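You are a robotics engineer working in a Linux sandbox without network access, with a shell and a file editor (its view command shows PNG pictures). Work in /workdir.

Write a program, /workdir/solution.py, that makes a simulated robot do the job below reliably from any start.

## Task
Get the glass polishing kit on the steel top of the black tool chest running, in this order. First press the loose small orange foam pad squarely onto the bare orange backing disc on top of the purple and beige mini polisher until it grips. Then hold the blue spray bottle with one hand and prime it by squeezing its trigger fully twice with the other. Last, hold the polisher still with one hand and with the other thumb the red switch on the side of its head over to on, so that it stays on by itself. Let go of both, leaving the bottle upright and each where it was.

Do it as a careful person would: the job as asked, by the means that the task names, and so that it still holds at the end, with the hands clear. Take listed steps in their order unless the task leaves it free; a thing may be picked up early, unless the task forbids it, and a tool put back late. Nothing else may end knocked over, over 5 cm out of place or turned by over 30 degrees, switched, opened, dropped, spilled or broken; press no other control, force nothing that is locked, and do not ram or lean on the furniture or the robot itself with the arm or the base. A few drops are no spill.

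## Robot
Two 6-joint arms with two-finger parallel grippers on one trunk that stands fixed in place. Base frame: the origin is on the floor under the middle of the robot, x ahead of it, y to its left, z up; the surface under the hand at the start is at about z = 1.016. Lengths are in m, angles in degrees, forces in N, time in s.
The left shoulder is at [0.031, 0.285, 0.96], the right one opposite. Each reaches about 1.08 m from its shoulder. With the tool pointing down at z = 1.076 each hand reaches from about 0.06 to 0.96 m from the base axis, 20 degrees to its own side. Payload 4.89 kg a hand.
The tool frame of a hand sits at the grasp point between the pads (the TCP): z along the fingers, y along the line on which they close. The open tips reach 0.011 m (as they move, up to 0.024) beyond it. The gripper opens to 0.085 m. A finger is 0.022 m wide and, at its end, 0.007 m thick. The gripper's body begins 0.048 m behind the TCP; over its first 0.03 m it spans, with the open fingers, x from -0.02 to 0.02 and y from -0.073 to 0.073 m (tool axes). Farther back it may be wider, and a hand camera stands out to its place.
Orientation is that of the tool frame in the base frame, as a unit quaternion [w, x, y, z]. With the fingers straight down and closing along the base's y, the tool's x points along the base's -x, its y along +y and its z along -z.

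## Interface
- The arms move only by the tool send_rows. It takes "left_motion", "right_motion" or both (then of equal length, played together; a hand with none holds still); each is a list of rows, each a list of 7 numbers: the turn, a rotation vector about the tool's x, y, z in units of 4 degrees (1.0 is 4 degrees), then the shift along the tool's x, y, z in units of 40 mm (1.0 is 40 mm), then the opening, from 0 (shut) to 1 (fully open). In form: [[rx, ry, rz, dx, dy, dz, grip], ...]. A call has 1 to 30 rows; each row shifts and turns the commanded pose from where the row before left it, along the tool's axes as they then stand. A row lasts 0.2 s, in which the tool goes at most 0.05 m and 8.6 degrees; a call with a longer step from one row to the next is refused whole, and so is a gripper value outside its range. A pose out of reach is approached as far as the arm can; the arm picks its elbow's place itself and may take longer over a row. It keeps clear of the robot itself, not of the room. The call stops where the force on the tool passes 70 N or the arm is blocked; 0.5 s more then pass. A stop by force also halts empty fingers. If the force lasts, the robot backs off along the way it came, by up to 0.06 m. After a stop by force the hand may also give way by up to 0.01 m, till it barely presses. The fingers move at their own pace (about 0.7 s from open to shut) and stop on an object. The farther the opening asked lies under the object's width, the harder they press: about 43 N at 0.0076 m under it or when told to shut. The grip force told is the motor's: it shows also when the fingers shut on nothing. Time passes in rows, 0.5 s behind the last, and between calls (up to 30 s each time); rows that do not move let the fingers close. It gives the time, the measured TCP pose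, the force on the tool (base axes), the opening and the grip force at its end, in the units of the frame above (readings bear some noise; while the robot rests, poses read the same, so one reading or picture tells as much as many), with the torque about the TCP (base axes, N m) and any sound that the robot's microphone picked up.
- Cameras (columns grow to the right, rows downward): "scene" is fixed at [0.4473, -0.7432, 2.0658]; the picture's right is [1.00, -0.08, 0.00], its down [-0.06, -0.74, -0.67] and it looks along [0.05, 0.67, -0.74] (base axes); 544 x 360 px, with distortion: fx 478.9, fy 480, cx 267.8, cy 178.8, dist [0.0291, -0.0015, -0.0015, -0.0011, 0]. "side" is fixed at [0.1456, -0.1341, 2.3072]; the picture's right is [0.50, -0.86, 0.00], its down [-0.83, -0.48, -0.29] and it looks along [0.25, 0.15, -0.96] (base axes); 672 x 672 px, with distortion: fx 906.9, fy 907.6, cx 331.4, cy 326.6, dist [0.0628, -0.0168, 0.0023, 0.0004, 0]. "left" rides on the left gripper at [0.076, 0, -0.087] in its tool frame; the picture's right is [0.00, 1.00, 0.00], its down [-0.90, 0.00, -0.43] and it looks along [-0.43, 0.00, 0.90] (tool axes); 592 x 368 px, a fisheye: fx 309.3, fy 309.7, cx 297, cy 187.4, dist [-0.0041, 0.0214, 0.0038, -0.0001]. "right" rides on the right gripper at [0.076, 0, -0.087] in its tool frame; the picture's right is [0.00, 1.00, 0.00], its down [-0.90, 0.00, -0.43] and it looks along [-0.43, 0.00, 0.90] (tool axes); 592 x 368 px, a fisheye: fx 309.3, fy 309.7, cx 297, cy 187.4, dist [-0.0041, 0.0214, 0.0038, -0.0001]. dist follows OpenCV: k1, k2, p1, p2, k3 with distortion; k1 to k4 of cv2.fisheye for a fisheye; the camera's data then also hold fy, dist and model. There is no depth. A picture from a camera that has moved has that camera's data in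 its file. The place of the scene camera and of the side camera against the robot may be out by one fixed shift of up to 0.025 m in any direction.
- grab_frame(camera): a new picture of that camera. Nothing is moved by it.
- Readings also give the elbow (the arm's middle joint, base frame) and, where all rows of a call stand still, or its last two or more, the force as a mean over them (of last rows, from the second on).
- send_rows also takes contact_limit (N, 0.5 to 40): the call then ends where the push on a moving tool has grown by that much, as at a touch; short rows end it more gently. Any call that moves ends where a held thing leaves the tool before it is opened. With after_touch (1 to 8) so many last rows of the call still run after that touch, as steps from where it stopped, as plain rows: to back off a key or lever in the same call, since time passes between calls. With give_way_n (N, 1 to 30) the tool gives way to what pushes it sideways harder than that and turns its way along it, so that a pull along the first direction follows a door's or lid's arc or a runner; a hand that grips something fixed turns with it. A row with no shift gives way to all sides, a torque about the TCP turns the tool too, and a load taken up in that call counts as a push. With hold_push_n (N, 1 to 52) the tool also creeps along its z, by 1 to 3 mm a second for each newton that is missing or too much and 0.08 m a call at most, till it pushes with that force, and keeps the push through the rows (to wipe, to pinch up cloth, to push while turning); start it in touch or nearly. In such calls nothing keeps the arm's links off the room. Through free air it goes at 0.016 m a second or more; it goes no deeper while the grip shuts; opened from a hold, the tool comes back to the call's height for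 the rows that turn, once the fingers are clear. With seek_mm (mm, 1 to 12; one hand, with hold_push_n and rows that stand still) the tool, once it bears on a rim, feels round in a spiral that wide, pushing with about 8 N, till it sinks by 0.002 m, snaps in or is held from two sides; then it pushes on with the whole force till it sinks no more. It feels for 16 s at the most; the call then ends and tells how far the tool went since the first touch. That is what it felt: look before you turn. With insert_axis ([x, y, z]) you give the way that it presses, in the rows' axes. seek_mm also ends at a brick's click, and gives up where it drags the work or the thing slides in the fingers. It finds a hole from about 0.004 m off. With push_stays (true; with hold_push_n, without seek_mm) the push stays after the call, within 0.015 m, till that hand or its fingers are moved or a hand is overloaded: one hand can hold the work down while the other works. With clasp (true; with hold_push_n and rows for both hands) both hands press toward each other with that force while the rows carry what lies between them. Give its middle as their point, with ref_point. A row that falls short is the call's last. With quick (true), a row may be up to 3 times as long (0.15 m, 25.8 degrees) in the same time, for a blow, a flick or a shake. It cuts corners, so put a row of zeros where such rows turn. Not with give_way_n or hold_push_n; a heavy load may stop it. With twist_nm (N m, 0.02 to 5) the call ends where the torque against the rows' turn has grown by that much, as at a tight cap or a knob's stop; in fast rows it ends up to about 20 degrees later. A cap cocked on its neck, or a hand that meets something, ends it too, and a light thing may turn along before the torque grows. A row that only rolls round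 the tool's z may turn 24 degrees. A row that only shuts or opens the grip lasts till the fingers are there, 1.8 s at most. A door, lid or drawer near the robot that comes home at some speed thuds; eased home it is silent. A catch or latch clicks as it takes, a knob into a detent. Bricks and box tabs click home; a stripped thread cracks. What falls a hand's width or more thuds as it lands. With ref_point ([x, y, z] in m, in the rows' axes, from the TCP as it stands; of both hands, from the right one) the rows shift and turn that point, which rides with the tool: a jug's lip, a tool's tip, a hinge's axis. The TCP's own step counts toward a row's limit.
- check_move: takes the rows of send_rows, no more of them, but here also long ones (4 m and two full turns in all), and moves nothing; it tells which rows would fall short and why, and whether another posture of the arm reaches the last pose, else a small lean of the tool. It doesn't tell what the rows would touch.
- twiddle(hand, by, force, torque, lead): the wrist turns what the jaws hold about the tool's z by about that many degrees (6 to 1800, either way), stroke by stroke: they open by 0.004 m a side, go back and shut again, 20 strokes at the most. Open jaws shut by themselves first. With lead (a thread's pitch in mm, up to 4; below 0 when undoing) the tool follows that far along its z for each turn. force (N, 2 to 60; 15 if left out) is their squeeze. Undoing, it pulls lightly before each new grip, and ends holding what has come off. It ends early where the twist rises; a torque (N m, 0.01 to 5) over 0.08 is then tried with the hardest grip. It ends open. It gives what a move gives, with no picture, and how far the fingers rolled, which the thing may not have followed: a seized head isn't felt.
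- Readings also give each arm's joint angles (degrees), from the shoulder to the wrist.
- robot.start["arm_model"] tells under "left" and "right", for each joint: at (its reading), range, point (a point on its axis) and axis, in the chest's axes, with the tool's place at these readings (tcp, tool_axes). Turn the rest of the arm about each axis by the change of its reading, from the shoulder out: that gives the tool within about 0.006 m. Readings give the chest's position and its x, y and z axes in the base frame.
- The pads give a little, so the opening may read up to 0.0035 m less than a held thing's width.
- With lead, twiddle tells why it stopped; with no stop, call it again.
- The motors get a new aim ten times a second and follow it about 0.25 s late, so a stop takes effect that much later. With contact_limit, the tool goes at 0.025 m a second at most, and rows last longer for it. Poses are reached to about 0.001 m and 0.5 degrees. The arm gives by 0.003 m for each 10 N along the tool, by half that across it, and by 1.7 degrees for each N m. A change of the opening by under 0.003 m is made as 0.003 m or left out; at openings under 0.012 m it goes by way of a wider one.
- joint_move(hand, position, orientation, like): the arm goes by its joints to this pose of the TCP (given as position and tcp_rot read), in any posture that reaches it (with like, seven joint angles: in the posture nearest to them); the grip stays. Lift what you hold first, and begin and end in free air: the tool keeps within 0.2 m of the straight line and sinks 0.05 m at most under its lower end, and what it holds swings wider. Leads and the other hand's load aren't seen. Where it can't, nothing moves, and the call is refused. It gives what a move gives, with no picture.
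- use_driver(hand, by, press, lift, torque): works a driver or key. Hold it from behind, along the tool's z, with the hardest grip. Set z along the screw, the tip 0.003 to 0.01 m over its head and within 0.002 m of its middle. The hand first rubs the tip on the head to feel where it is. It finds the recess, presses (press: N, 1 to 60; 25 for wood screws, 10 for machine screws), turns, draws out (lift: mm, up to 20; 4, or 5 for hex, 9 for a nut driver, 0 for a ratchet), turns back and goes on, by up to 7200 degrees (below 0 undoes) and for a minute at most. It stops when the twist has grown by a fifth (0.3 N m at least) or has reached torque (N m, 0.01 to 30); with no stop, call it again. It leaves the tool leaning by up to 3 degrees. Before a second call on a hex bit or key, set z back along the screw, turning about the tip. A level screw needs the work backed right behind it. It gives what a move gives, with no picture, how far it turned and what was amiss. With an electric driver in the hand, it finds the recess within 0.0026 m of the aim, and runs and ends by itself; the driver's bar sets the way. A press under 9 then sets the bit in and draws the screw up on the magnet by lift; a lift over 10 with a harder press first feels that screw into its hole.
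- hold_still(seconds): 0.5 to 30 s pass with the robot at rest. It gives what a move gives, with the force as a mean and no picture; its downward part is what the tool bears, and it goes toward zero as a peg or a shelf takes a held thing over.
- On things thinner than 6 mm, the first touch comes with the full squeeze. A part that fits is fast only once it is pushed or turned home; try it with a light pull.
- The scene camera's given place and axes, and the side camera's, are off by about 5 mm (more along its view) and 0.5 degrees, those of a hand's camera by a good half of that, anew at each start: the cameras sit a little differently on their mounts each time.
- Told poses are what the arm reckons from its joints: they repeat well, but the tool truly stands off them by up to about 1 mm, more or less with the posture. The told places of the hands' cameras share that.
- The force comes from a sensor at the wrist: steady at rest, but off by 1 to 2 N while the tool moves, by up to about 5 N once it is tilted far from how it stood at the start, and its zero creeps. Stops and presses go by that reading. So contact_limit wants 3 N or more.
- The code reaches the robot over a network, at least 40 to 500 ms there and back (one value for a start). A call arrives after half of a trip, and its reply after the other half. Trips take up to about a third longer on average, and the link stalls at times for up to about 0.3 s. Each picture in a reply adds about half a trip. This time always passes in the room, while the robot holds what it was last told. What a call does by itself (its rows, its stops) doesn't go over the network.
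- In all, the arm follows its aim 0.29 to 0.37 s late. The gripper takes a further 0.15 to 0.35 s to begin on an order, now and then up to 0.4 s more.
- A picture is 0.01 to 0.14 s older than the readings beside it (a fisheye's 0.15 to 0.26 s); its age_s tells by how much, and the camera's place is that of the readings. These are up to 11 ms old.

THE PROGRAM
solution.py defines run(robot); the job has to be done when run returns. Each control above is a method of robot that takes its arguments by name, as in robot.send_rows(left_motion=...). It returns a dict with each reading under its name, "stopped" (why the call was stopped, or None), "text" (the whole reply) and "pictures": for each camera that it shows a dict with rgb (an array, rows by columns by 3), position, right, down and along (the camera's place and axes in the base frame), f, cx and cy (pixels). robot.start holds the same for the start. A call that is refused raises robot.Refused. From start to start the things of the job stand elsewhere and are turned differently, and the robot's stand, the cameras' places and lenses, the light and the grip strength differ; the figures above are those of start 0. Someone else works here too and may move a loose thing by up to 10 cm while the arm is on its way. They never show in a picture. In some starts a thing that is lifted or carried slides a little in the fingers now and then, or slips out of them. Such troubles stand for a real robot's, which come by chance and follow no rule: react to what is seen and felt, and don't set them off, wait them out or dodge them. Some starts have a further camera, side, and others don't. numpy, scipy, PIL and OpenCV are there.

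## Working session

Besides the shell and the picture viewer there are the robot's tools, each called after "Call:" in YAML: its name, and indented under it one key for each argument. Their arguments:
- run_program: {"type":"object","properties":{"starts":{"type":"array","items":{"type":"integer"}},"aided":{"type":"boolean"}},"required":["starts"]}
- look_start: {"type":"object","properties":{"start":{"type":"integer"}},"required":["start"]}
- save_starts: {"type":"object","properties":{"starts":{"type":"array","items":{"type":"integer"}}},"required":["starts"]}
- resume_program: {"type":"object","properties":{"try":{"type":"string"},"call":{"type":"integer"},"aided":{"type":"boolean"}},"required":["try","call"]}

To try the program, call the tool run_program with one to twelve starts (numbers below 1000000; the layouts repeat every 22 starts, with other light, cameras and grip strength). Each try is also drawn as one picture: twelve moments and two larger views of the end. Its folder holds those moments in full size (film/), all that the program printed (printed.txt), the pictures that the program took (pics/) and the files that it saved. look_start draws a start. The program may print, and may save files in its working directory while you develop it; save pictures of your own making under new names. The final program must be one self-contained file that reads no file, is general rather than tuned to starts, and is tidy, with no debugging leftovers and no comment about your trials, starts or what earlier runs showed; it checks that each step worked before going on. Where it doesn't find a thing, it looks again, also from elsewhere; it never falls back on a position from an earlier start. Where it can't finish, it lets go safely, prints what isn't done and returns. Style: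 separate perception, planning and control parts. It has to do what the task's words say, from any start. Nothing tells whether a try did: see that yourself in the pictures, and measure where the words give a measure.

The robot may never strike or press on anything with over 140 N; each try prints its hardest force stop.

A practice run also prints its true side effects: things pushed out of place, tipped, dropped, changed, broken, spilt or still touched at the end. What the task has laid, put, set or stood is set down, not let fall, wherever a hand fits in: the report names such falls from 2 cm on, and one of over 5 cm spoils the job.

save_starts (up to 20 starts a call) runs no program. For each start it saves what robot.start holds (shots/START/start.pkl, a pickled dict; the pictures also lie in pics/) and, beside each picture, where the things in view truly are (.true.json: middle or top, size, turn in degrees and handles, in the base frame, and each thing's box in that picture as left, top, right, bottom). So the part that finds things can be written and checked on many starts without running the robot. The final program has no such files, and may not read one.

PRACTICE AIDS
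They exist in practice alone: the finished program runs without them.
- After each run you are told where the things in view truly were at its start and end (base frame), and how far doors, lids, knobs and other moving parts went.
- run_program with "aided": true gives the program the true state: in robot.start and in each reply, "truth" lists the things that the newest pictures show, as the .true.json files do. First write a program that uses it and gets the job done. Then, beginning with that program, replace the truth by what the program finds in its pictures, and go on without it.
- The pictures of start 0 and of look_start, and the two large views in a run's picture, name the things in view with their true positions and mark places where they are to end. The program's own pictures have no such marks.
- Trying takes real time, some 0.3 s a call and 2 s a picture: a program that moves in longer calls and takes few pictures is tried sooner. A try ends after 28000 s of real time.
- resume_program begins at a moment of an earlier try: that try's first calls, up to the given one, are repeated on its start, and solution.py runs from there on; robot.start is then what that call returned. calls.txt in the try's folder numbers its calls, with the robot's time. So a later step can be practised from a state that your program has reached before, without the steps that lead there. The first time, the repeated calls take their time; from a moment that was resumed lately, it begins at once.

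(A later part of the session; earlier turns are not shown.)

Call:
run_program:
  starts: [44000,44001,44002,44003,44004,44005,44006,44007,44008,44009,44010,44011]
  aided: false

```text
start 44000: the program ran to its end; ended at 172 s after 83 calls; force stops 0; side effects: none; picture: runs/026_start44000/film.png
truly, at the start (base frame, m): mini polisher backing plate middle [0.6, -0.07, 1.108], turned to 0.0 degrees (shut 0.0, open 360.0); glass cleaner spray bottle middle [0.468, 0.251, 1.128], turned 35.0 degrees; spray trigger middle [0.44, 0.231, 1.192], turned to -0.0 degrees (shut 0.0, open 18.0); mini polisher middle [0.6, 0.03, 1.058], turned -90.0 degrees; mini polisher switch middle [0.559, -0.07, 1.046], turned to -7.0 degrees (shut -7.0, open 7.0); pack charge button middle [0.588, 0.151, 1.12], slid to -0.0 (shut 0.0, open 0.003); battery pack two middle [0.6, 0.121, 1.088], turned -90.0 degrees; chest key middle [0.47, -0.259, 1.02], turned -90.0 degrees; mini polisher speed dial middle [0.6, 0.191, 1.038], turned to 0.0 degrees (shut 0.0, open 135.0); chest lock knob middle [0.379, -0.035, 0.947], turned to 0.0 degrees (shut 0.0, open 90.0)
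truly, at the end (base frame, m): mini polisher backing plate middle [0.6, -0.07, 1.108], turned to 12105.4 degrees (shut 0.0, open 360.0); glass cleaner spray bottle middle [0.467, 0.25, 1.128], turned 34.0 degrees; spray trigger middle [0.438, 0.23, 1.192], turned to -0.0 degrees (shut 0.0, open 18.0); mini polisher middle [0.6, 0.03, 1.058], turned -90.0 degrees; mini polisher switch middle [0.559, -0.07, 1.046], turned to 7.0 degrees (shut -7.0, open 7.0); chest key middle [0.47, -0.259, 1.02], turned -90.0 degrees; pack charge button middle [0.589, 0.151, 1.12], slid to -0.0 (shut 0.0, open 0.003); small cutting pad middle [0.6, -0.07, 1.125], turned 135.0 degrees; battery pack two middle [0.601, 0.121, 1.088], turned -90.0 degrees; mini polisher speed dial middle [0.601, 0.191, 1.038], turned to 0.0 degrees (shut 0.0, open 135.0); chest lock knob middle [0.379, -0.035, 0.947], turned to 0.0 degrees (shut 0.0, open 90.0)
truly, parts that move: mini polisher backing plate turns from 0 (shut) to 360 (open) degrees: 0 at the start, 0 to 12105.4 on the way, 12105.4 at the end; spray trigger turns from 0 (shut) to 18 (open) degrees: -0 at the start, -0 to 18 on the way, -0 at the end; mini polisher switch turns from -7 (shut) to 7 (open) degrees: -7 at the start, -7 to 7 on the way, 7 at the end; pack charge button slides from 0 (shut) to 3 (open) mm: -0 at the start, -0 to -0 on the way, -0 at the end; mini polisher speed dial turns from 0 (shut) to 135 (open) degrees: 0 at the start, 0 to 0 on the way, 0 at the end; chest lock knob turns from 0 (shut) to 90 (open) degrees: 0 at the start, 0 to 0 on the way, 0 at the end; tablet power key slides from 0 (shut) to 3 (open) mm: -0 at the start, -0 to -0 on the way, -0 at the end; wide top chest drawer slides from 0 (shut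) to 464 (open) mm: 0 at the start, 0 to 0 on the way, 0 at the end
Done: finding the kit
Done: fitting the pad
Done: priming the bottle
Done: switching the polisher on

start 44001: the program ran to its end; ended at 157 s after 89 calls; force stops 0; side effects: none; picture: runs/026_start44001/film.png
truly, at the start (base frame, m): mini polisher backing plate middle [0.7, -0.07, 1.108], turned to 0.0 degrees (shut 0.0, open 360.0); glass cleaner spray bottle middle [0.735, 0.36, 1.128], turned 92.0 degrees; spray trigger middle [0.737, 0.326, 1.192], turned to -0.0 degrees (shut 0.0, open 18.0); mini polisher middle [0.7, 0.03, 1.058], turned -90.0 degrees; mini polisher switch middle [0.659, -0.07, 1.046], turned to -7.0 degrees (shut -7.0, open 7.0); chest key middle [0.57, -0.259, 1.02], turned -90.0 degrees; pack charge button middle [0.688, 0.151, 1.12], slid to -0.0 (shut 0.0, open 0.003); chest lock knob middle [0.479, -0.035, 0.947], turned to 0.0 degrees (shut 0.0, open 90.0); battery pack two middle [0.7, 0.121, 1.088], turned -90.0 degrees; mini polisher speed dial middle [0.7, 0.191, 1.038], turned to 0.0 degrees (shut 0.0, open 135.0)
truly, at the end (base frame, m): mini polisher backing plate middle [0.7, -0.069, 1.108], turned to 8492.1 degrees (shut 0.0, open 360.0); glass cleaner spray bottle middle [0.736, 0.362, 1.128], turned 93.0 degrees; spray trigger middle [0.738, 0.328, 1.192], turned to -0.0 degrees (shut 0.0, open 18.0); mini polisher middle [0.7, 0.031, 1.058], turned -90.0 degrees; mini polisher switch middle [0.659, -0.07, 1.046], turned to 7.0 degrees (shut -7.0, open 7.0); chest key middle [0.57, -0.259, 1.02], turned -90.0 degrees; pack charge button middle [0.688, 0.152, 1.12], slid to -0.0 (shut 0.0, open 0.003); small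 cutting pad middle [0.7, -0.069, 1.125], turned 117.0 degrees
truly, parts that move: mini polisher backing plate turns from 0 (shut) to 360 (open) degrees: 0 at the start, 0 to 8492.1 on the way, 8492.1 at the end; spray trigger turns from 0 (shut) to 18 (open) degrees: -0 at the start, -0 to 18 on the way, -0 at the end; mini polisher switch turns from -7 (shut) to 7 (open) degrees: -7 at the start, -7 to 7 on the way, 7 at the end; pack charge button slides from 0 (shut) to 3 (open) mm: -0 at the start, -0 to -0 on the way, -0 at the end; chest lock knob turns from 0 (shut) to 90 (open) degrees: 0 at the start, 0 to 0 on the way, 0 at the end; mini polisher speed dial turns from 0 (shut) to 135 (open) degrees: 0 at the start, 0 to 0 on the way, 0 at the end; tablet screen turns from 0 (shut) to 115 (open) degrees: 110 at the start, 110 to 110 on the way, 110 at the end; tablet power key slides from 0 (shut) to 3 (open) mm: -0 at the start, -0 to -0 on the way, -0 at the end
Done: finding the kit
Done: fitting the pad
Done: priming the bottle
Done: switching the polisher on

start 44002: the program ran to its end; ended at 152 s after 85 calls; force stops 0; side effects: none; picture: runs/026_start44002/film.png
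truly, at the start (base frame, m): mini polisher backing plate middle [0.65, -0.02, 1.108], turned to 0.0 degrees (shut 0.0, open 360.0); glass cleaner spray bottle middle [0.552, 0.28, 1.128], turned 105.0 degrees; spray trigger middle [0.561, 0.246, 1.192], turned to -0.0 degrees (shut 0.0, open 18.0); mini polisher middle [0.65, 0.08, 1.058], turned -90.0 degrees; mini polisher switch middle [0.609, -0.02, 1.046], turned to -7.0 degrees (shut -7.0, open 7.0); chest key middle [0.52, -0.209, 1.02], turned -90.0 degrees; pack charge button middle [0.638, 0.201, 1.12], slid to -0.0 (shut 0.0, open 0.003); battery pack two middle [0.65, 0.171, 1.088], turned -90.0 degrees; chest lock knob middle [0.429, 0.015, 0.947], turned to 0.0 degrees (shut 0.0, open 90.0); mini polisher speed dial middle [0.65, 0.241, 1.038], turned to 0.0 degrees (shut 0.0, open 135.0)
truly, at the end (base frame, m): mini polisher backing plate middle [0.649, -0.02, 1.108], turned to 8539.7 degrees (shut 0.0, open 360.0); glass cleaner spray bottle middle [0.552, 0.281, 1.128], turned 106.0 degrees; spray trigger middle [0.562, 0.247, 1.192], turned to -0.0 degrees (shut 0.0, open 18.0); mini polisher middle [0.649, 0.08, 1.058], turned -90.0 degrees; mini polisher switch middle [0.608, -0.02, 1.046], turned to 7.0 degrees (shut -7.0, open 7.0); chest key middle [0.52, -0.209, 1.02], turned -90.0 degrees; pack charge button middle [0.637, 0.201, 1.12], slid to -0.0 (shut 0.0, open 0.003); battery pack two middle [0.649, 0.171, 1.088], turned -90.0 degrees; mini polisher speed dial middle [0.649, 0.241, 1.038], turned to 0.0 degrees (shut 0.0, open 135.0); small cutting pad middle [0.649, -0.02, 1.125], turned 170.0 degrees
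truly, parts that move: mini polisher backing plate turns from 0 (shut) to 360 (open) degrees: 0 at the start, 0 to 8539.7 on the way, 8539.7 at the end; spray trigger turns from 0 (shut) to 18 (open) degrees: -0 at the start, -0 to 18 on the way, -0 at the end; mini polisher switch turns from -7 (shut) to 7 (open) degrees: -7 at the start, -7 to 7 on the way, 7 at the end; pack charge button slides from 0 (shut) to 3 (open) mm: -0 at the start, -0 to -0 on the way, -0 at the end; chest lock knob turns from 0 (shut) to 90 (open) degrees: 0 at the start, 0 to 0 on the way, 0 at the end; mini polisher speed dial turns from 0 (shut) to 135 (open) degrees: 0 at the start, 0 to 0 on the way, 0 at the end; tablet power key slides from 0 (shut) to 3 (open) mm: -0 at the start, -0 to -0 on the way, -0 at the end; wide top chest drawer slides from 0 (shut) to 464 (open) mm: 0 at the start, 0 to 0 on the way, 0 at the end
Done: finding the kit
Done: fitting the pad
Done: priming the bottle
Done: switching the polisher on

start 44003: the program ran to its end; ended at 181 s after 104 calls; force stops 0; side effects: none; picture: runs/026_start44003/film.png
truly, at the start (base frame, m): mini polisher backing plate middle [0.65, -0.12, 1.108], turned to 0.0 degrees (shut 0.0, open 360.0); glass cleaner spray bottle middle [0.505, 0.156, 1.128], turned 50.0 degrees; spray trigger middle [0.483, 0.13, 1.192], turned to -0.0 degrees (shut 0.0, open 18.0); mini polisher middle [0.65, -0.019, 1.058], turned -90.0 degrees; mini polisher switch middle [0.609, -0.12, 1.046], turned to -7.0 degrees (shut -7.0, open 7.0); pack charge button middle [0.638, 0.101, 1.12], slid to -0.0 (shut 0.0, open 0.003); battery pack two middle [0.65, 0.071, 1.088], turned -90.0 degrees; chest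 key middle [0.52, -0.308, 1.02], turned -90.0 degrees; mini polisher speed dial middle [0.65, 0.141, 1.038], turned to 0.0 degrees (shut 0.0, open 135.0); chest lock knob middle [0.429, -0.085, 0.947], turned to 0.0 degrees (shut 0.0, open 90.0)
truly, at the end (base frame, m): mini polisher backing plate middle [0.649, -0.119, 1.108], turned to 9712.4 degrees (shut 0.0, open 360.0); glass cleaner spray bottle middle [0.503, 0.154, 1.128], turned 49.0 degrees; spray trigger middle [0.481, 0.128, 1.192], turned to -0.0 degrees (shut 0.0, open 18.0); mini polisher middle [0.648, -0.019, 1.058], turned -90.0 degrees; mini polisher switch middle [0.608, -0.12, 1.046], turned to 7.0 degrees (shut -7.0, open 7.0); chest key middle [0.52, -0.308, 1.02], turned -90.0 degrees; small cutting pad middle [0.649, -0.119, 1.125], turned -85.0 degrees; pack charge button middle [0.635, 0.101, 1.12], slid to -0.0 (shut 0.0, open 0.003); chest lock knob middle [0.429, -0.085, 0.947], turned to 0.0 degrees (shut 0.0, open 90.0); mini polisher speed dial middle [0.647, 0.141, 1.038], turned to 0.0 degrees (shut 0.0, open 135.0)
truly, parts that move: mini polisher backing plate turns from 0 (shut) to 360 (open) degrees: 0 at the start, 0 to 9712.4 on the way, 9712.4 at the end; spray trigger turns from 0 (shut) to 18 (open) degrees: -0 at the start, -0 to 18 on the way, -0 at the end; mini polisher switch turns from -7 (shut) to 7 (open) degrees: -7 at the start, -7 to 7 on the way, 7 at the end; pack charge button slides from 0 (shut) to 3 (open) mm: -0 at the start, -0 to -0 on the way, -0 at the end; mini polisher speed dial turns from 0 (shut) to 135 (open) degrees: 0 at the start, 0 to 0 on the way, 0 at the end; chest lock knob turns from 0 (shut) to 90 (open) degrees: 0 at the start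, 0 to 0 on the way, 0 at the end; tablet power key slides from 0 (shut) to 3 (open) mm: -0 at the start, -0 to -0 on the way, -0 at the end; wide top chest drawer slides from 0 (shut) to 464 (open) mm: 0 at the start, 0 to 0 on the way, 0 at the end
Done: finding the kit
Done: fitting the pad
Done: priming the bottle
Done: switching the polisher on

start 44004: the program ran to its end; ended at 173 s after 81 calls; force stops 0; side effects: none; picture: runs/026_start44004/film.png
truly, at the start (base frame, m): mini polisher backing plate middle [0.6, -0.07, 1.108], turned to 0.0 degrees (shut 0.0, open 360.0); glass cleaner spray bottle middle [0.432, 0.165, 1.128], turned 107.0 degrees; spray trigger middle [0.442, 0.132, 1.192], turned to -0.0 degrees (shut 0.0, open 18.0); mini polisher middle [0.6, 0.03, 1.058], turned -90.0 degrees; mini polisher switch middle [0.559, -0.07, 1.046], turned to -7.0 degrees (shut -7.0, open 7.0); pack charge button middle [0.588, 0.151, 1.12], slid to -0.0 (shut 0.0, open 0.003); battery pack two middle [0.6, 0.121, 1.088], turned -90.0 degrees; mini polisher speed dial middle [0.6, 0.191, 1.038], turned to 0.0 degrees (shut 0.0, open 135.0); chest lock knob middle [0.379, -0.035, 0.947], turned to 0.0 degrees (shut 0.0, open 90.0); chest key middle [0.47, -0.259, 1.02], turned -90.0 degrees
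truly, at the end (base frame, m): mini polisher backing plate middle [0.598, -0.07, 1.108], turned to 11651.1 degrees (shut 0.0, open 360.0); glass cleaner spray bottle middle [0.432, 0.163, 1.128], turned 105.0 degrees; spray trigger middle [0.441, 0.13, 1.192], turned to -0.0 degrees (shut 0.0, open 18.0); mini polisher middle [0.599, 0.031, 1.058], turned -90.0 degrees; mini polisher switch middle [0.557, -0.07, 1.046], turned to 7.0 degrees (shut -7.0, open 7.0); chest key middle [0.47, -0.259, 1.02], turned -90.0 degrees; pack charge button middle [0.588, 0.151, 1.12], slid to -0.0 (shut 0.0, open 0.003); small cutting pad middle [0.598, -0.07, 1.125], turned 41.0 degrees; battery pack two middle [0.599, 0.121, 1.088], turned -90.0 degrees; mini polisher speed dial middle [0.6, 0.191, 1.038], turned to 0.0 degrees (shut 0.0, open 135.0); chest lock knob middle [0.379, -0.035, 0.947], turned to 0.0 degrees (shut 0.0, open 90.0)
truly, parts that move: mini polisher backing plate turns from 0 (shut) to 360 (open) degrees: 0 at the start, 0 to 11651.1 on the way, 11651.1 at the end; spray trigger turns from 0 (shut) to 18 (open) degrees: -0 at the start, -0 to 18 on the way, -0 at the end; mini polisher switch turns from -7 (shut) to 7 (open) degrees: -7 at the start, -7 to 7 on the way, 7 at the end; pack charge button slides from 0 (shut) to 3 (open) mm: -0 at the start, -0 to -0 on the way, -0 at the end; mini polisher speed dial turns from 0 (shut) to 135 (open) degrees: 0 at the start, 0 to 0 on the way, 0 at the end; chest lock knob turns from 0 (shut) to 90 (open) degrees: 0 at the start, 0 to 0 on the way, 0 at the end; tablet power key slides from 0 (shut) to 3 (open) mm: -0 at the start, -0 to -0 on the way, -0 at the end; wide top chest drawer slides from 0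 (shut) to 464 (open) mm: 0 at the start, 0 to 0 on the way, 0 at the end
Done: finding the kit
Done: fitting the pad
Done: priming the bottle
Done: switching the polisher on

start 44005: the program ran to its end; ended at 142 s after 85 calls; force stops 0; side effects: none; picture: runs/026_start44005/film.png
truly, at the start (base frame, m): mini polisher backing plate middle [0.6, -0.07, 1.108], turned to 0.0 degrees (shut 0.0, open 360.0); glass cleaner spray bottle middle [0.469, 0.202, 1.128], turned 48.0 degrees; spray trigger middle [0.446, 0.177, 1.192], turned to -0.0 degrees (shut 0.0, open 18.0); mini polisher middle [0.6, 0.031, 1.058], turned -90.0 degrees; mini polisher switch middle [0.559, -0.07, 1.046], turned to -7.0 degrees (shut -7.0, open 7.0); chest key middle [0.47, -0.258, 1.02], turned -90.0 degrees; pack charge button middle [0.588, 0.151, 1.12], slid to -0.0 (shut 0.0, open 0.003); battery pack two middle [0.6, 0.121, 1.088], turned -90.0 degrees; mini polisher speed dial middle [0.6, 0.191, 1.038], turned to 0.0 degrees (shut 0.0, open 135.0); chest lock knob middle [0.379, -0.035, 0.947], turned to 0.0 degrees (shut 0.0, open 90.0); small cutting pad middle [0.76, -0.2, 1.027], turned -90.0 degrees
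truly, at the end (base frame, m): mini polisher backing plate middle [0.598, -0.07, 1.108], turned to 8640.1 degrees (shut 0.0, open 360.0); glass cleaner spray bottle middle [0.467, 0.201, 1.128], turned 46.0 degrees; spray trigger middle [0.444, 0.176, 1.192], turned to -0.0 degrees (shut 0.0, open 18.0); mini polisher middle [0.598, 0.031, 1.058], turned -90.0 degrees; mini polisher switch middle [0.557, -0.07, 1.046], turned to 7.0 degrees (shut -7.0, open 7.0); chest key middle [0.47, -0.258, 1.02], turned -90.0 degrees; pack charge button middle [0.587, 0.151, 1.12], slid to -0.0 (shut 0.0, open 0.003); small cutting pad middle [0.598, -0.07, 1.125], turned -90.0 degrees; battery pack two middle [0.599, 0.121, 1.088], turned -90.0 degrees; mini polisher speed dial middle [0.599, 0.191, 1.038], turned to 0.0 degrees (shut 0.0, open 135.0); chest lock knob middle [0.379, -0.035, 0.947], turned to 0.0 degrees (shut 0.0, open 90.0)
truly, parts that move: mini polisher backing plate turns from 0 (shut) to 360 (open) degrees: 0 at the start, 0 to 8640.1 on the way, 8640.1 at the end; spray trigger turns from 0 (shut) to 18 (open) degrees: -0 at the start, -0 to 18 on the way, -0 at the end; mini polisher switch turns from -7 (shut) to 7 (open) degrees: -7 at the start, -7 to 7 on the way, 7 at the end; pack charge button slides from 0 (shut) to 3 (open) mm: -0 at the start, -0 to -0 on the way, -0 at the end; mini polisher speed dial turns from 0 (shut) to 135 (open) degrees: 0 at the start, 0 to 0 on the way, 0 at the end; chest lock knob turns from 0 (shut) to 90 (open) degrees: 0 at the start, 0 to 0 on the way, 0 at the end; tablet power key slides from 0 (shut) to 3 (open) mm: -0 at the start, -0 to -0 on the way, -0 at the end; wide top chest drawer slides from 0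 (shut) to 464 (open) mm: 0 at the start, 0 to 0 on the way, 0 at the end
Done: finding the kit
Done: fitting the pad
Done: priming the bottle
Done: switching the polisher on

start 44006: the program ran to its end; ended at 163 s after 80 calls; force stops 0; side effects: none; picture: runs/026_start44006/film.png
truly, at the start (base frame, m): mini polisher backing plate middle [0.7, -0.02, 1.108], turned to 0.0 degrees (shut 0.0, open 360.0); glass cleaner spray bottle middle [0.593, 0.212, 1.128], turned 65.0 degrees; spray trigger middle [0.578, 0.181, 1.192], turned to -0.0 degrees (shut 0.0, open 18.0); mini polisher middle [0.7, 0.081, 1.058], turned -90.0 degrees; mini polisher switch middle [0.659, -0.02, 1.046], turned to -7.0 degrees (shut -7.0, open 7.0); chest key middle [0.57, -0.208, 1.02], turned -90.0 degrees; pack charge button middle [0.688, 0.201, 1.12], slid to -0.0 (shut 0.0, open 0.003); chest lock knob middle [0.479, 0.015, 0.947], turned to 0.0 degrees (shut 0.0, open 90.0); battery pack two middle [0.7, 0.171, 1.088], turned -90.0 degrees; mini polisher speed dial middle [0.7, 0.241, 1.038], turned to 0.0 degrees (shut 0.0, open 135.0)
truly, at the end (base frame, m): mini polisher backing plate middle [0.701, -0.019, 1.108], turned to 10525.9 degrees (shut 0.0, open 360.0); glass cleaner spray bottle middle [0.592, 0.21, 1.128], turned 64.0 degrees; spray trigger middle [0.577, 0.179, 1.192], turned to -0.0 degrees (shut 0.0, open 18.0); mini polisher middle [0.7, 0.081, 1.058], turned -89.0 degrees; mini polisher switch middle [0.66, -0.02, 1.046], turned to 7.0 degrees (shut -7.0, open 7.0); chest key middle [0.57, -0.208, 1.02], turned -90.0 degrees; pack charge button middle [0.686, 0.202, 1.12], slid to -0.0 (shut 0.0, open 0.003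); battery pack two middle [0.699, 0.172, 1.088], turned -89.0 degrees
truly, parts that move: mini polisher backing plate turns from 0 (shut) to 360 (open) degrees: 0 at the start, 0 to 10525.9 on the way, 10525.9 at the end; spray trigger turns from 0 (shut) to 18 (open) degrees: -0 at the start, -0 to 18 on the way, -0 at the end; mini polisher switch turns from -7 (shut) to 7 (open) degrees: -7 at the start, -7 to 7 on the way, 7 at the end; pack charge button slides from 0 (shut) to 3 (open) mm: -0 at the start, -0 to -0 on the way, -0 at the end; chest lock knob turns from 0 (shut) to 90 (open) degrees: 0 at the start, 0 to 0 on the way, 0 at the end; mini polisher speed dial turns from 0 (shut) to 135 (open) degrees: 0 at the start, 0 to 0 on the way, 0 at the end; tablet power key slides from 0 (shut) to 3 (open) mm: -0 at the start, -0 to -0 on the way, -0 at the end; wide top chest drawer slides from 0 (shut) to 464 (open) mm: 0 at the start, 0 to 0 on the way, 0 at the end
Done: finding the kit
Done: fitting the pad
Done: priming the bottle
Done: switching the polisher on

start 44007: the program ran to its end; ended at 167 s after 85 calls; force stops 0; side effects: none; picture: runs/026_start44007/film.png
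truly, at the start (base frame, m): mini polisher backing plate middle [0.65, -0.12, 1.108], turned to 0.0 degrees (shut 0.0, open 360.0); glass cleaner spray bottle middle [0.589, 0.263, 1.128], turned 89.0 degrees; spray trigger middle [0.589, 0.229, 1.192], turned to -0.0 degrees (shut 0.0, open 18.0); mini polisher middle [0.65, -0.02, 1.058], turned -90.0 degrees; mini polisher switch middle [0.609, -0.12, 1.046], turned to -7.0 degrees (shut -7.0, open 7.0); pack charge button middle [0.638, 0.101, 1.12], slid to -0.0 (shut 0.0, open 0.003); chest key middle [0.52, -0.309, 1.02], turned -90.0 degrees; battery pack two middle [0.65, 0.071, 1.088], turned -90.0 degrees; mini polisher speed dial middle [0.65, 0.141, 1.038], turned to 0.0 degrees (shut 0.0, open 135.0); chest lock knob middle [0.429, -0.085, 0.947], turned to 0.0 degrees (shut 0.0, open 90.0)
truly, at the end (base frame, m): mini polisher backing plate middle [0.65, -0.12, 1.108], turned to 9532.8 degrees (shut 0.0, open 360.0); glass cleaner spray bottle middle [0.589, 0.262, 1.128], turned 88.0 degrees; spray trigger middle [0.588, 0.227, 1.192], turned to -0.0 degrees (shut 0.0, open 18.0); mini polisher middle [0.65, -0.02, 1.058], turned -90.0 degrees; mini polisher switch middle [0.609, -0.12, 1.046], turned to 7.0 degrees (shut -7.0, open 7.0); chest key middle [0.52, -0.309, 1.02], turned -90.0 degrees; small cutting pad middle [0.65, -0.12, 1.125], turned 83.0 degrees; chest lock knob middle [0.429, -0.085, 0.947], turned to 0.0 degrees (shut 0.0, open 90.0); pack charge button middle [0.638, 0.101, 1.12], slid to -0.0 (shut 0.0, open 0.003)
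truly, parts that move: mini polisher backing plate turns from 0 (shut) to 360 (open) degrees: 0 at the start, 0 to 9532.8 on the way, 9532.8 at the end; spray trigger turns from 0 (shut) to 18 (open) degrees: -0 at the start, -0 to 18 on the way, -0 at the end; mini polisher switch turns from -7 (shut) to 7 (open) degrees: -7 at the start, -7 to 7 on the way, 7 at the end; pack charge button slides from 0 (shut) to 3 (open) mm: -0 at the start, -0 to -0 on the way, -0 at the end; mini polisher speed dial turns from 0 (shut) to 135 (open) degrees: 0 at the start, 0 to 0 on the way, 0 at the end; chest lock knob turns from 0 (shut) to 90 (open) degrees: 0 at the start, 0 to 0 on the way, 0 at the end; tablet power key slides from 0 (shut) to 3 (open) mm: -0 at the start, -0 to -0 on the way, -0 at the end; wide top chest drawer slides from 0 (shut) to 464 (open) mm: 0 at the start, 0 to 0 on the way, 0 at the end
Done: finding the kit
Done: fitting the pad
Done: priming the bottle
Done: switching the polisher on

start 44008: the program ran to its end; ended at 167 s after 102 calls; force stops 0; side effects: none; picture: runs/026_start44008/film.png
truly, at the start (base frame, m): mini polisher backing plate middle [0.65, -0.12, 1.108], turned to 0.0 degrees (shut 0.0, open 360.0); glass cleaner spray bottle middle [0.537, 0.179, 1.128], turned 80.0 degrees; spray trigger middle [0.531, 0.145, 1.192], turned to -0.0 degrees (shut 0.0, open 18.0); mini polisher middle [0.65, -0.019, 1.058], turned -90.0 degrees; mini polisher switch middle [0.609, -0.12, 1.046], turned to -7.0 degrees (shut -7.0, open 7.0); pack charge button middle [0.638, 0.101, 1.12], slid to -0.0 (shut 0.0, open 0.003); battery pack two middle [0.65, 0.071, 1.088], turned -90.0 degrees; chest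 key middle [0.52, -0.308, 1.02], turned -90.0 degrees; mini polisher speed dial middle [0.65, 0.141, 1.038], turned to 0.0 degrees (shut 0.0, open 135.0); chest lock knob middle [0.429, -0.085, 0.947], turned to 0.0 degrees (shut 0.0, open 90.0)
truly, at the end (base frame, m): mini polisher backing plate middle [0.65, -0.12, 1.108], turned to 8534.4 degrees (shut 0.0, open 360.0); glass cleaner spray bottle middle [0.536, 0.178, 1.128], turned 79.0 degrees; spray trigger middle [0.53, 0.144, 1.192], turned to -0.0 degrees (shut 0.0, open 18.0); mini polisher middle [0.65, -0.02, 1.058], turned -90.0 degrees; mini polisher switch middle [0.609, -0.12, 1.046], turned to 7.0 degrees (shut -7.0, open 7.0); chest key middle [0.52, -0.308, 1.02], turned -90.0 degrees; small cutting pad middle [0.65, -0.12, 1.125], turned 178.0 degrees; chest lock knob middle [0.429, -0.085, 0.947], turned to 0.0 degrees (shut 0.0, open 90.0); pack charge button middle [0.638, 0.101, 1.12], slid to -0.0 (shut 0.0, open 0.003)
truly, parts that move: mini polisher backing plate turns from 0 (shut) to 360 (open) degrees: 0 at the start, 0 to 8534.4 on the way, 8534.4 at the end; spray trigger turns from 0 (shut) to 18 (open) degrees: -0 at the start, -0 to 18 on the way, -0 at the end; mini polisher switch turns from -7 (shut) to 7 (open) degrees: -7 at the start, -7 to 7 on the way, 7 at the end; pack charge button slides from 0 (shut) to 3 (open) mm: -0 at the start, -0 to -0 on the way, -0 at the end; mini polisher speed dial turns from 0 (shut) to 135 (open) degrees: 0 at the start, 0 to 0 on the way, 0 at the end; chest lock knob turns from 0 (shut) to 90 (open) degrees: 0 at the start, 0 to 0 on the way, 0 at the end; tablet power key slides from 0 (shut) to 3 (open) mm: -0 at the start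, -0 to -0 on the way, -0 at the end; wide top chest drawer slides from 0 (shut) to 464 (open) mm: 0 at the start, 0 to 0 on the way, 0 at the end
Done: finding the kit
Done: fitting the pad
Done: priming the bottle
Done: switching the polisher on

start 44009: the program ran to its end; ended at 149 s after 85 calls; force stops 0; side effects: none; picture: runs/026_start44009/film.png
truly, at the start (base frame, m): mini polisher backing plate middle [0.65, -0.07, 1.108], turned to 0.0 degrees (shut 0.0, open 360.0); glass cleaner spray bottle middle [0.611, 0.355, 1.128], turned 89.0 degrees; spray trigger middle [0.61, 0.321, 1.192], turned to -0.0 degrees (shut 0.0, open 18.0); mini polisher middle [0.65, 0.03, 1.058], turned -90.0 degrees; mini polisher switch middle [0.609, -0.07, 1.046], turned to -7.0 degrees (shut -7.0, open 7.0); chest key middle [0.52, -0.259, 1.02], turned -90.0 degrees; pack charge button middle [0.638, 0.151, 1.12], slid to -0.0 (shut 0.0, open 0.003); battery pack two middle [0.65, 0.121, 1.088], turned -90.0 degrees; chest lock knob middle [0.429, -0.035, 0.947], turned to 0.0 degrees (shut 0.0, open 90.0); mini polisher speed dial middle [0.65, 0.191, 1.038], turned to 0.0 degrees (shut 0.0, open 135.0)
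truly, at the end (base frame, m): mini polisher backing plate middle [0.652, -0.07, 1.108], turned to 8772.1 degrees (shut 0.0, open 360.0); glass cleaner spray bottle middle [0.612, 0.357, 1.128], turned 90.0 degrees; spray trigger middle [0.611, 0.323, 1.192], turned to -0.0 degrees (shut 0.0, open 18.0); mini polisher middle [0.652, 0.03, 1.058], turned -90.0 degrees; mini polisher switch middle [0.611, -0.07, 1.046], turned to 7.0 degrees (shut -7.0, open 7.0); chest key middle [0.52, -0.259, 1.02], turned -90.0 degrees; pack charge button middle [0.639, 0.151, 1.12], slid to -0.0 (shut 0.0, open 0.003); small cutting pad middle [0.652, -0.07, 1.125], turned 42.0 degrees; battery pack two middle [0.651, 0.121, 1.088], turned -90.0 degrees; mini polisher speed dial middle [0.651, 0.191, 1.038], turned to 0.0 degrees (shut 0.0, open 135.0); chest lock knob middle [0.429, -0.035, 0.947], turned to 0.0 degrees (shut 0.0, open 90.0)
truly, parts that move: mini polisher backing plate turns from 0 (shut) to 360 (open) degrees: 0 at the start, 0 to 8772.1 on the way, 8772.1 at the end; spray trigger turns from 0 (shut) to 18 (open) degrees: -0 at the start, -0 to 18 on the way, -0 at the end; mini polisher switch turns from -7 (shut) to 7 (open) degrees: -7 at the start, -7 to 7 on the way, 7 at the end; pack charge button slides from 0 (shut) to 3 (open) mm: -0 at the start, -0 to -0 on the way, -0 at the end; chest lock knob turns from 0 (shut) to 90 (open) degrees: 0 at the start, 0 to 0 on the way, 0 at the end; mini polisher speed dial turns from 0 (shut) to 135 (open) degrees: 0 at the start, 0 to 0 on the way, 0 at the end; tablet power key slides from 0 (shut) to 3 (open) mm: -0 at the start, -0 to -0 on the way, -0 at the end; wide top chest drawer slides from 0 (shut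) to 464 (open) mm: 0 at the start, 0 to 0 on the way, 0 at the end
Done: finding the kit
Done: fitting the pad
Done: priming the bottle
Done: switching the polisher on

start 44010: the program ran to its end; ended at 160 s after 85 calls; force stops 0; side effects: none; picture: runs/026_start44010/film.png
truly, at the start (base frame, m): mini polisher backing plate middle [0.65, -0.12, 1.108], turned to 0.0 degrees (shut 0.0, open 360.0); glass cleaner spray bottle middle [0.513, 0.216, 1.128], turned 57.0 degrees; spray trigger middle [0.494, 0.187, 1.192], turned to -0.0 degrees (shut 0.0, open 18.0); mini polisher middle [0.65, -0.02, 1.058], turned -90.0 degrees; mini polisher switch middle [0.609, -0.12, 1.046], turned to -7.0 degrees (shut -7.0, open 7.0); pack charge button middle [0.638, 0.101, 1.12], slid to -0.0 (shut 0.0, open 0.003); battery pack two middle [0.65, 0.071, 1.088], turned -90.0 degrees; mini polisher speed dial middle [0.65, 0.141, 1.038], turned to 0.0 degrees (shut 0.0, open 135.0); chest key middle [0.52, -0.309, 1.02], turned -90.0 degrees; chest lock knob middle [0.429, -0.085, 0.947], turned to 0.0 degrees (shut 0.0, open 90.0)
truly, at the end (base frame, m): mini polisher backing plate middle [0.65, -0.12, 1.108], turned to 10726.6 degrees (shut 0.0, open 360.0); glass cleaner spray bottle middle [0.511, 0.213, 1.128], turned 55.0 degrees; spray trigger middle [0.491, 0.184, 1.192], turned to -0.0 degrees (shut 0.0, open 18.0); mini polisher middle [0.649, -0.02, 1.058], turned -90.0 degrees; mini polisher switch middle [0.609, -0.121, 1.046], turned to 7.0 degrees (shut -7.0, open 7.0); chest key middle [0.52, -0.309, 1.02], turned -90.0 degrees; small cutting pad middle [0.65, -0.12, 1.125], turned -164.0 degrees; pack charge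 button middle [0.637, 0.101, 1.12], slid to -0.0 (shut 0.0, open 0.003); chest lock knob middle [0.429, -0.085, 0.947], turned to 0.0 degrees (shut 0.0, open 90.0); mini polisher speed dial middle [0.649, 0.141, 1.038], turned to 0.0 degrees (shut 0.0, open 135.0)
truly, parts that move: mini polisher backing plate turns from 0 (shut) to 360 (open) degrees: 0 at the start, 0 to 10726.6 on the way, 10726.6 at the end; spray trigger turns from 0 (shut) to 18 (open) degrees: -0 at the start, -0 to 18 on the way, -0 at the end; mini polisher switch turns from -7 (shut) to 7 (open) degrees: -7 at the start, -7 to 7 on the way, 7 at the end; pack charge button slides from 0 (shut) to 3 (open) mm: -0 at the start, -0 to -0 on the way, -0 at the end; mini polisher speed dial turns from 0 (shut) to 135 (open) degrees: 0 at the start, 0 to 0 on the way, 0 at the end; chest lock knob turns from 0 (shut) to 90 (open) degrees: 0 at the start, 0 to 0 on the way, 0 at the end; tablet power key slides from 0 (shut) to 3 (open) mm: -0 at the start, -0 to -0 on the way, -0 at the end; wide top chest drawer slides from 0 (shut) to 464 (open) mm: 0 at the start, 0 to 0 on the way, 0 at the end
Done: finding the kit
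Done: fitting the pad
Done: priming the bottle
Done: switching the polisher on

start 44011: the program ran to its end; ended at 180 s after 84 calls; force stops 0; side effects: none; picture: runs/026_start44011/film.png
truly, at the start (base frame, m): mini polisher backing plate middle [0.6, -0.07, 1.108], turned to 0.0 degrees (shut 0.0, open 360.0); glass cleaner spray bottle middle [0.429, 0.227, 1.128], turned 93.0 degrees; spray trigger middle [0.431, 0.193, 1.192], turned to -0.0 degrees (shut 0.0, open 18.0); mini polisher middle [0.6, 0.03, 1.058], turned -90.0 degrees; mini polisher switch middle [0.559, -0.07, 1.046], turned to -7.0 degrees (shut -7.0, open 7.0); pack charge button middle [0.588, 0.151, 1.12], slid to -0.0 (shut 0.0, open 0.003); battery pack two middle [0.6, 0.121, 1.088], turned -90.0 degrees; chest key middle [0.47, -0.259, 1.02], turned -90.0 degrees; mini polisher speed dial middle [0.6, 0.191, 1.038], turned to 0.0 degrees (shut 0.0, open 135.0); chest lock knob middle [0.379, -0.035, 0.947], turned to 0.0 degrees (shut 0.0, open 90.0); small cutting pad middle [0.76, -0.2, 1.027], turned -90.0 degrees
truly, at the end (base frame, m): mini polisher backing plate middle [0.6, -0.07, 1.108], turned to 11529.6 degrees (shut 0.0, open 360.0); glass cleaner spray bottle middle [0.43, 0.227, 1.128], turned 92.0 degrees; spray trigger middle [0.431, 0.192, 1.192], turned to -0.0 degrees (shut 0.0, open 18.0); mini polisher middle [0.6, 0.03, 1.058], turned -90.0 degrees; mini polisher switch middle [0.559, -0.071, 1.046], turned to 7.0 degrees (shut -7.0, open 7.0); chest key middle [0.47, -0.259, 1.02], turned -90.0 degrees; pack charge button middle [0.589, 0.151, 1.12], slid to -0.0 (shut 0.0, open 0.003); small cutting pad middle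 [0.6, -0.07, 1.125], turned -81.0 degrees; battery pack two middle [0.6, 0.121, 1.088], turned -90.0 degrees; mini polisher speed dial middle [0.601, 0.191, 1.038], turned to 0.0 degrees (shut 0.0, open 135.0); chest lock knob middle [0.379, -0.035, 0.947], turned to 0.0 degrees (shut 0.0, open 90.0)
truly, parts that move: mini polisher backing plate turns from 0 (shut) to 360 (open) degrees: 0 at the start, 0 to 11529.6 on the way, 11529.6 at the end; spray trigger turns from 0 (shut) to 18 (open) degrees: -0 at the start, -0 to 18 on the way, -0 at the end; mini polisher switch turns from -7 (shut) to 7 (open) degrees: -7 at the start, -7 to 7 on the way, 7 at the end; pack charge button slides from 0 (shut) to 3 (open) mm: -0 at the start, -0 to -0 on the way, -0 at the end; mini polisher speed dial turns from 0 (shut) to 135 (open) degrees: 0 at the start, 0 to 0 on the way, 0 at the end; chest lock knob turns from 0 (shut) to 90 (open) degrees: 0 at the start, 0 to 0 on the way, 0 at the end; tablet power key slides from 0 (shut) to 3 (open) mm: -0 at the start, -0 to -0 on the way, -0 at the end; wide top chest drawer slides from 0 (shut) to 464 (open) mm: 0 at the start, 0 to 0 on the way, 0 at the end
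Done: finding the kit
Done: fitting the pad
Done: priming the bottle
Done: switching the polisher on
```

```bash
cd /workdir && grep -c " ok " /tmp/plan0.txt /tmp/plan1.txt; head -14 /tmp/plan0.txt | cut -c1-170
```

```text
/tmp/plan0.txt:11
/tmp/plan1.txt:11
0 ok sim 122 cpu 3 bottle [ -0.126   0.325   0.    215.   ]
     l-bot az -55 dip 30 cam+0 bott 6 bott 17 | r-bot az  35 dip 30 cam-0  | l-pol az   0 dip 55 cam+0 arm 17 | r-pol az -90 dip 80 cam-1 poli 11 poli 11
2 ok sim 122 cpu 4 bottle [ -0.1     0.307   0.    285.   ]
     l-bot az  15 dip 30 cam-0 bott 6 bott 17 | r-bot az 105 dip 30 cam-0  | l-pol az   0 dip 55 cam+0 arm 16 | r-pol az -32 dip 81 cam+1 poli 8 poli 19 poli 8
4 ok sim 122 cpu 4 bottle [ -0.17    0.242   0.    287.   ]
     l-bot az   2 dip 30 cam-0 bott 6 bott 17 | r-bot az 107 dip 30 cam-0  | r-pol az  15 dip 55 cam-0  | l-pol az -90 dip 80 cam-1 poli 11 poli 11
6 ok sim 122 cpu 5 bottle [ -0.104   0.239   0.    245.   ]
     l-bot az -25 dip 30 cam+0 bott 6 bott 17 | r-bot az  65 dip 30 cam-0  | r-pol az  15 dip 55 cam-0  | l-pol az-128 dip 77 cam-1 poli 10 poli 9 bott 2
8 ok sim 119 cpu 3 bottle [ -0.112   0.306   0.    260.   ]
     l-bot az -10 dip 30 cam+0 bott 6 bott 17 | r-bot az  80 dip 30 cam-0  | l-pol az   0 dip 48 cam+0 top 18 arm 12 | r-pol az -90 dip 80 cam-1 poli 11 poli 11
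10 ok sim 122 cpu 4 bottle [ -0.133   0.342   0.    237.   ]
     l-bot az -33 dip 30 cam+0 bott 6 bott 17 | r-bot az  57 dip 30 cam-0  | l-pol az   0 dip 48 cam+0 top 18 arm 13 | r-pol az -90 dip 80 cam-1 poli 11 poli 11
12 ok sim 121 cpu 3 bottle [ -0.03    0.435   0.    256.   ]
     l-bot az -14 dip 30 cam+0 bott 6 bott 17 | r-bot az  76 dip 30 cam-0  | r-pol az  15 dip 55 cam-0  | l-pol az -90 dip 80 cam-1 poli 11 poli 11
```

```bash
cd /workdir && ls runs/026_start44003 && for s in 44003 44008; do echo == $s; cut -c1-150 runs/026_start$s/calls.txt; done | head -230
```

```text
calls.txt
film
film.png
pics
printed.txt
solution.py
== 44003
1 3.2 s send_rows
2 5.2 s send_rows
3 5.3 s grab_frame
4 7.5 s send_rows
5 10.7 s send_rows
6 10.8 s grab_frame
7 14.4 s send_rows
8 14.5 s grab_frame
9 16.9 s send_rows
10 17.0 s grab_frame
11 18.8 s send_rows
12 18.9 s grab_frame
13 20.4 s send_rows
14 22.6 s send_rows
15 24.9 s send_rows
16 27.1 s send_rows
17 28.9 s send_rows
18 29.9 s send_rows
19 31.4 s send_rows
20 32.8 s send_rows
21 34.6 s send_rows
22 34.7 s grab_frame
23 36.3 s send_rows
24 36.4 s grab_frame
25 39.4 s send_rows
26 39.5 s grab_frame
27 39.7 s grab_frame
28 39.9 s grab_frame
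29 40.1 s grab_frame
30 43.9 s send_rows
31 44.0 s grab_frame
32 46.1 s send_rows
33 46.2 s grab_frame
34 47.9 s send_rows
35 48.0 s grab_frame
36 49.6 s send_rows
37 51.9 s send_rows
38 54.0 s send_rows
39 56.3 s send_rows
40 57.7 s send_rows
41 57.8 s grab_frame
42 60.2 s send_rows
43 63.1 s send_rows
44 64.5 s send_rows
45 65.9 s send_rows
46 67.3 s send_rows
47 67.4 s grab_frame
48 68.9 s send_rows
49 70.9 s send_rows
50 75.1 s send_rows
51 76.5 s send_rows
52 78.5 s send_rows
53 78.6 s grab_frame
54 81.5 s send_rows
55 83.5 s send_rows
56 83.6 s grab_frame
57 86.3 s send_rows
58 86.4 s grab_frame
59 88.0 s send_rows
60 92.6 s send_rows
61 94.0 s send_rows
62 97.2 s send_rows
63 97.3 s grab_frame
64 99.1 s send_rows
65 101.7 s send_rows
66 103.1 s send_rows
67 106.1 s send_rows
68 107.5 s send_rows
69 108.8 s send_rows
70 110.2 s send_rows
71 112.4 s send_rows
72 115.4 s send_rows
73 116.8 s send_rows
74 118.2 s send_rows
75 119.5 s send_rows
76 121.7 s send_rows
77 123.1 s send_rows
78 124.9 s send_rows
79 128.1 s send_rows
80 129.3 s send_rows
81 131.5 s send_rows
82 131.6 s grab_frame
83 134.7 s send_rows
84 139.7 s send_rows
85 139.8 s grab_frame
86 141.9 s send_rows
87 147.6 s send_rows
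88 149.2 s send_rows
89 154.3 s send_rows
90 154.4 s grab_frame
91 156.6 s send_rows
92 158.1 s send_rows
93 160.2 s send_rows
94 161.6 s send_rows
95 163.0 s send_rows
96 164.6 s send_rows
97 166.0 s send_rows
98 167.9 s send_rows
99 168.1 s grab_frame
100 170.2 s send_rows
101 172.5 s send_rows
102 172.6 s grab_frame
103 177.4 s send_rows
104 181.0 s send_rows
== 44008
1 3.1 s send_rows
2 5.0 s send_rows
3 5.1 s grab_frame
4 7.2 s send_rows
5 10.5 s send_rows
6 10.5 s grab_frame
7 14.0 s send_rows
8 14.0 s grab_frame
9 16.3 s send_rows
10 16.4 s grab_frame
11 18.0 s send_rows
12 18.1 s grab_frame
13 19.5 s send_rows
14 21.6 s send_rows
15 23.6 s send_rows
16 25.7 s send_rows
17 27.4 s send_rows
18 28.3 s send_rows
19 29.8 s send_rows
20 31.1 s send_rows
21 32.8 s send_rows
22 32.8 s grab_frame
23 34.3 s send_rows
24 34.3 s grab_frame
25 37.2 s send_rows
26 37.3 s grab_frame
27 37.4 s grab_frame
28 37.5 s grab_frame
29 37.6 s grab_frame
30 41.2 s send_rows
31 41.3 s grab_frame
32 43.0 s send_rows
33 43.1 s grab_frame
34 44.7 s send_rows
35 44.8 s grab_frame
36 46.2 s send_rows
37 48.3 s send_rows
38 50.5 s send_rows
39 52.7 s send_rows
40 54.0 s send_rows
41 54.1 s grab_frame
42 56.4 s send_rows
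43 59.0 s send_rows
44 60.5 s send_rows
45 61.8 s send_rows
46 63.1 s send_rows
47 63.1 s grab_frame
48 64.5 s send_rows
49 66.4 s send_rows
50 70.9 s send_rows
51 72.2 s send_rows
52 74.1 s send_rows
53 74.2 s grab_frame
54 77.0 s send_rows
55 78.9 s send_rows
56 78.9 s grab_frame
57 81.4 s send_rows
58 81.5 s grab_frame
59 83.0 s send_rows
60 87.3 s send_rows
61 88.8 s send_rows
62 92.5 s send_rows
63 92.5 s grab_frame
64 94.2 s send_rows
65 96.3 s send_rows
66 97.5 s send_rows
67 100.4 s send_rows
68 101.7 s send_rows
69 103.0 s send_rows
70 104.3 s send_rows
71 106.4 s send_rows
72 109.3 s send_rows
73 110.5 s send_rows
74 111.8 s send_rows
75 113.1 s send_rows
76 115.2 s send_rows
77 116.5 s send_rows
78 118.4 s send_rows
79 122.1 s send_rows
80 123.4 s send_rows
81 125.5 s send_rows
82 125.5 s grab_frame
83 128.4 s send_rows
84 133.0 s send_rows
85 133.1 s grab_frame
86 134.9 s send_rows
87 140.4 s send_rows
88 141.7 s send_rows
89 145.5 s send_rows
90 145.6 s grab_frame
91 147.7 s send_rows
92 149.0 s send_rows
93 151.1 s send_rows
94 152.6 s send_rows
95 153.9 s send_rows
96 155.6 s send_rows
97 155.6 s grab_frame
98 157.0 s send_rows
99 159.3 s send_rows
100 159.3 s grab_frame
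101 163.1 s send_rows
102 166.6 s send_rows
```

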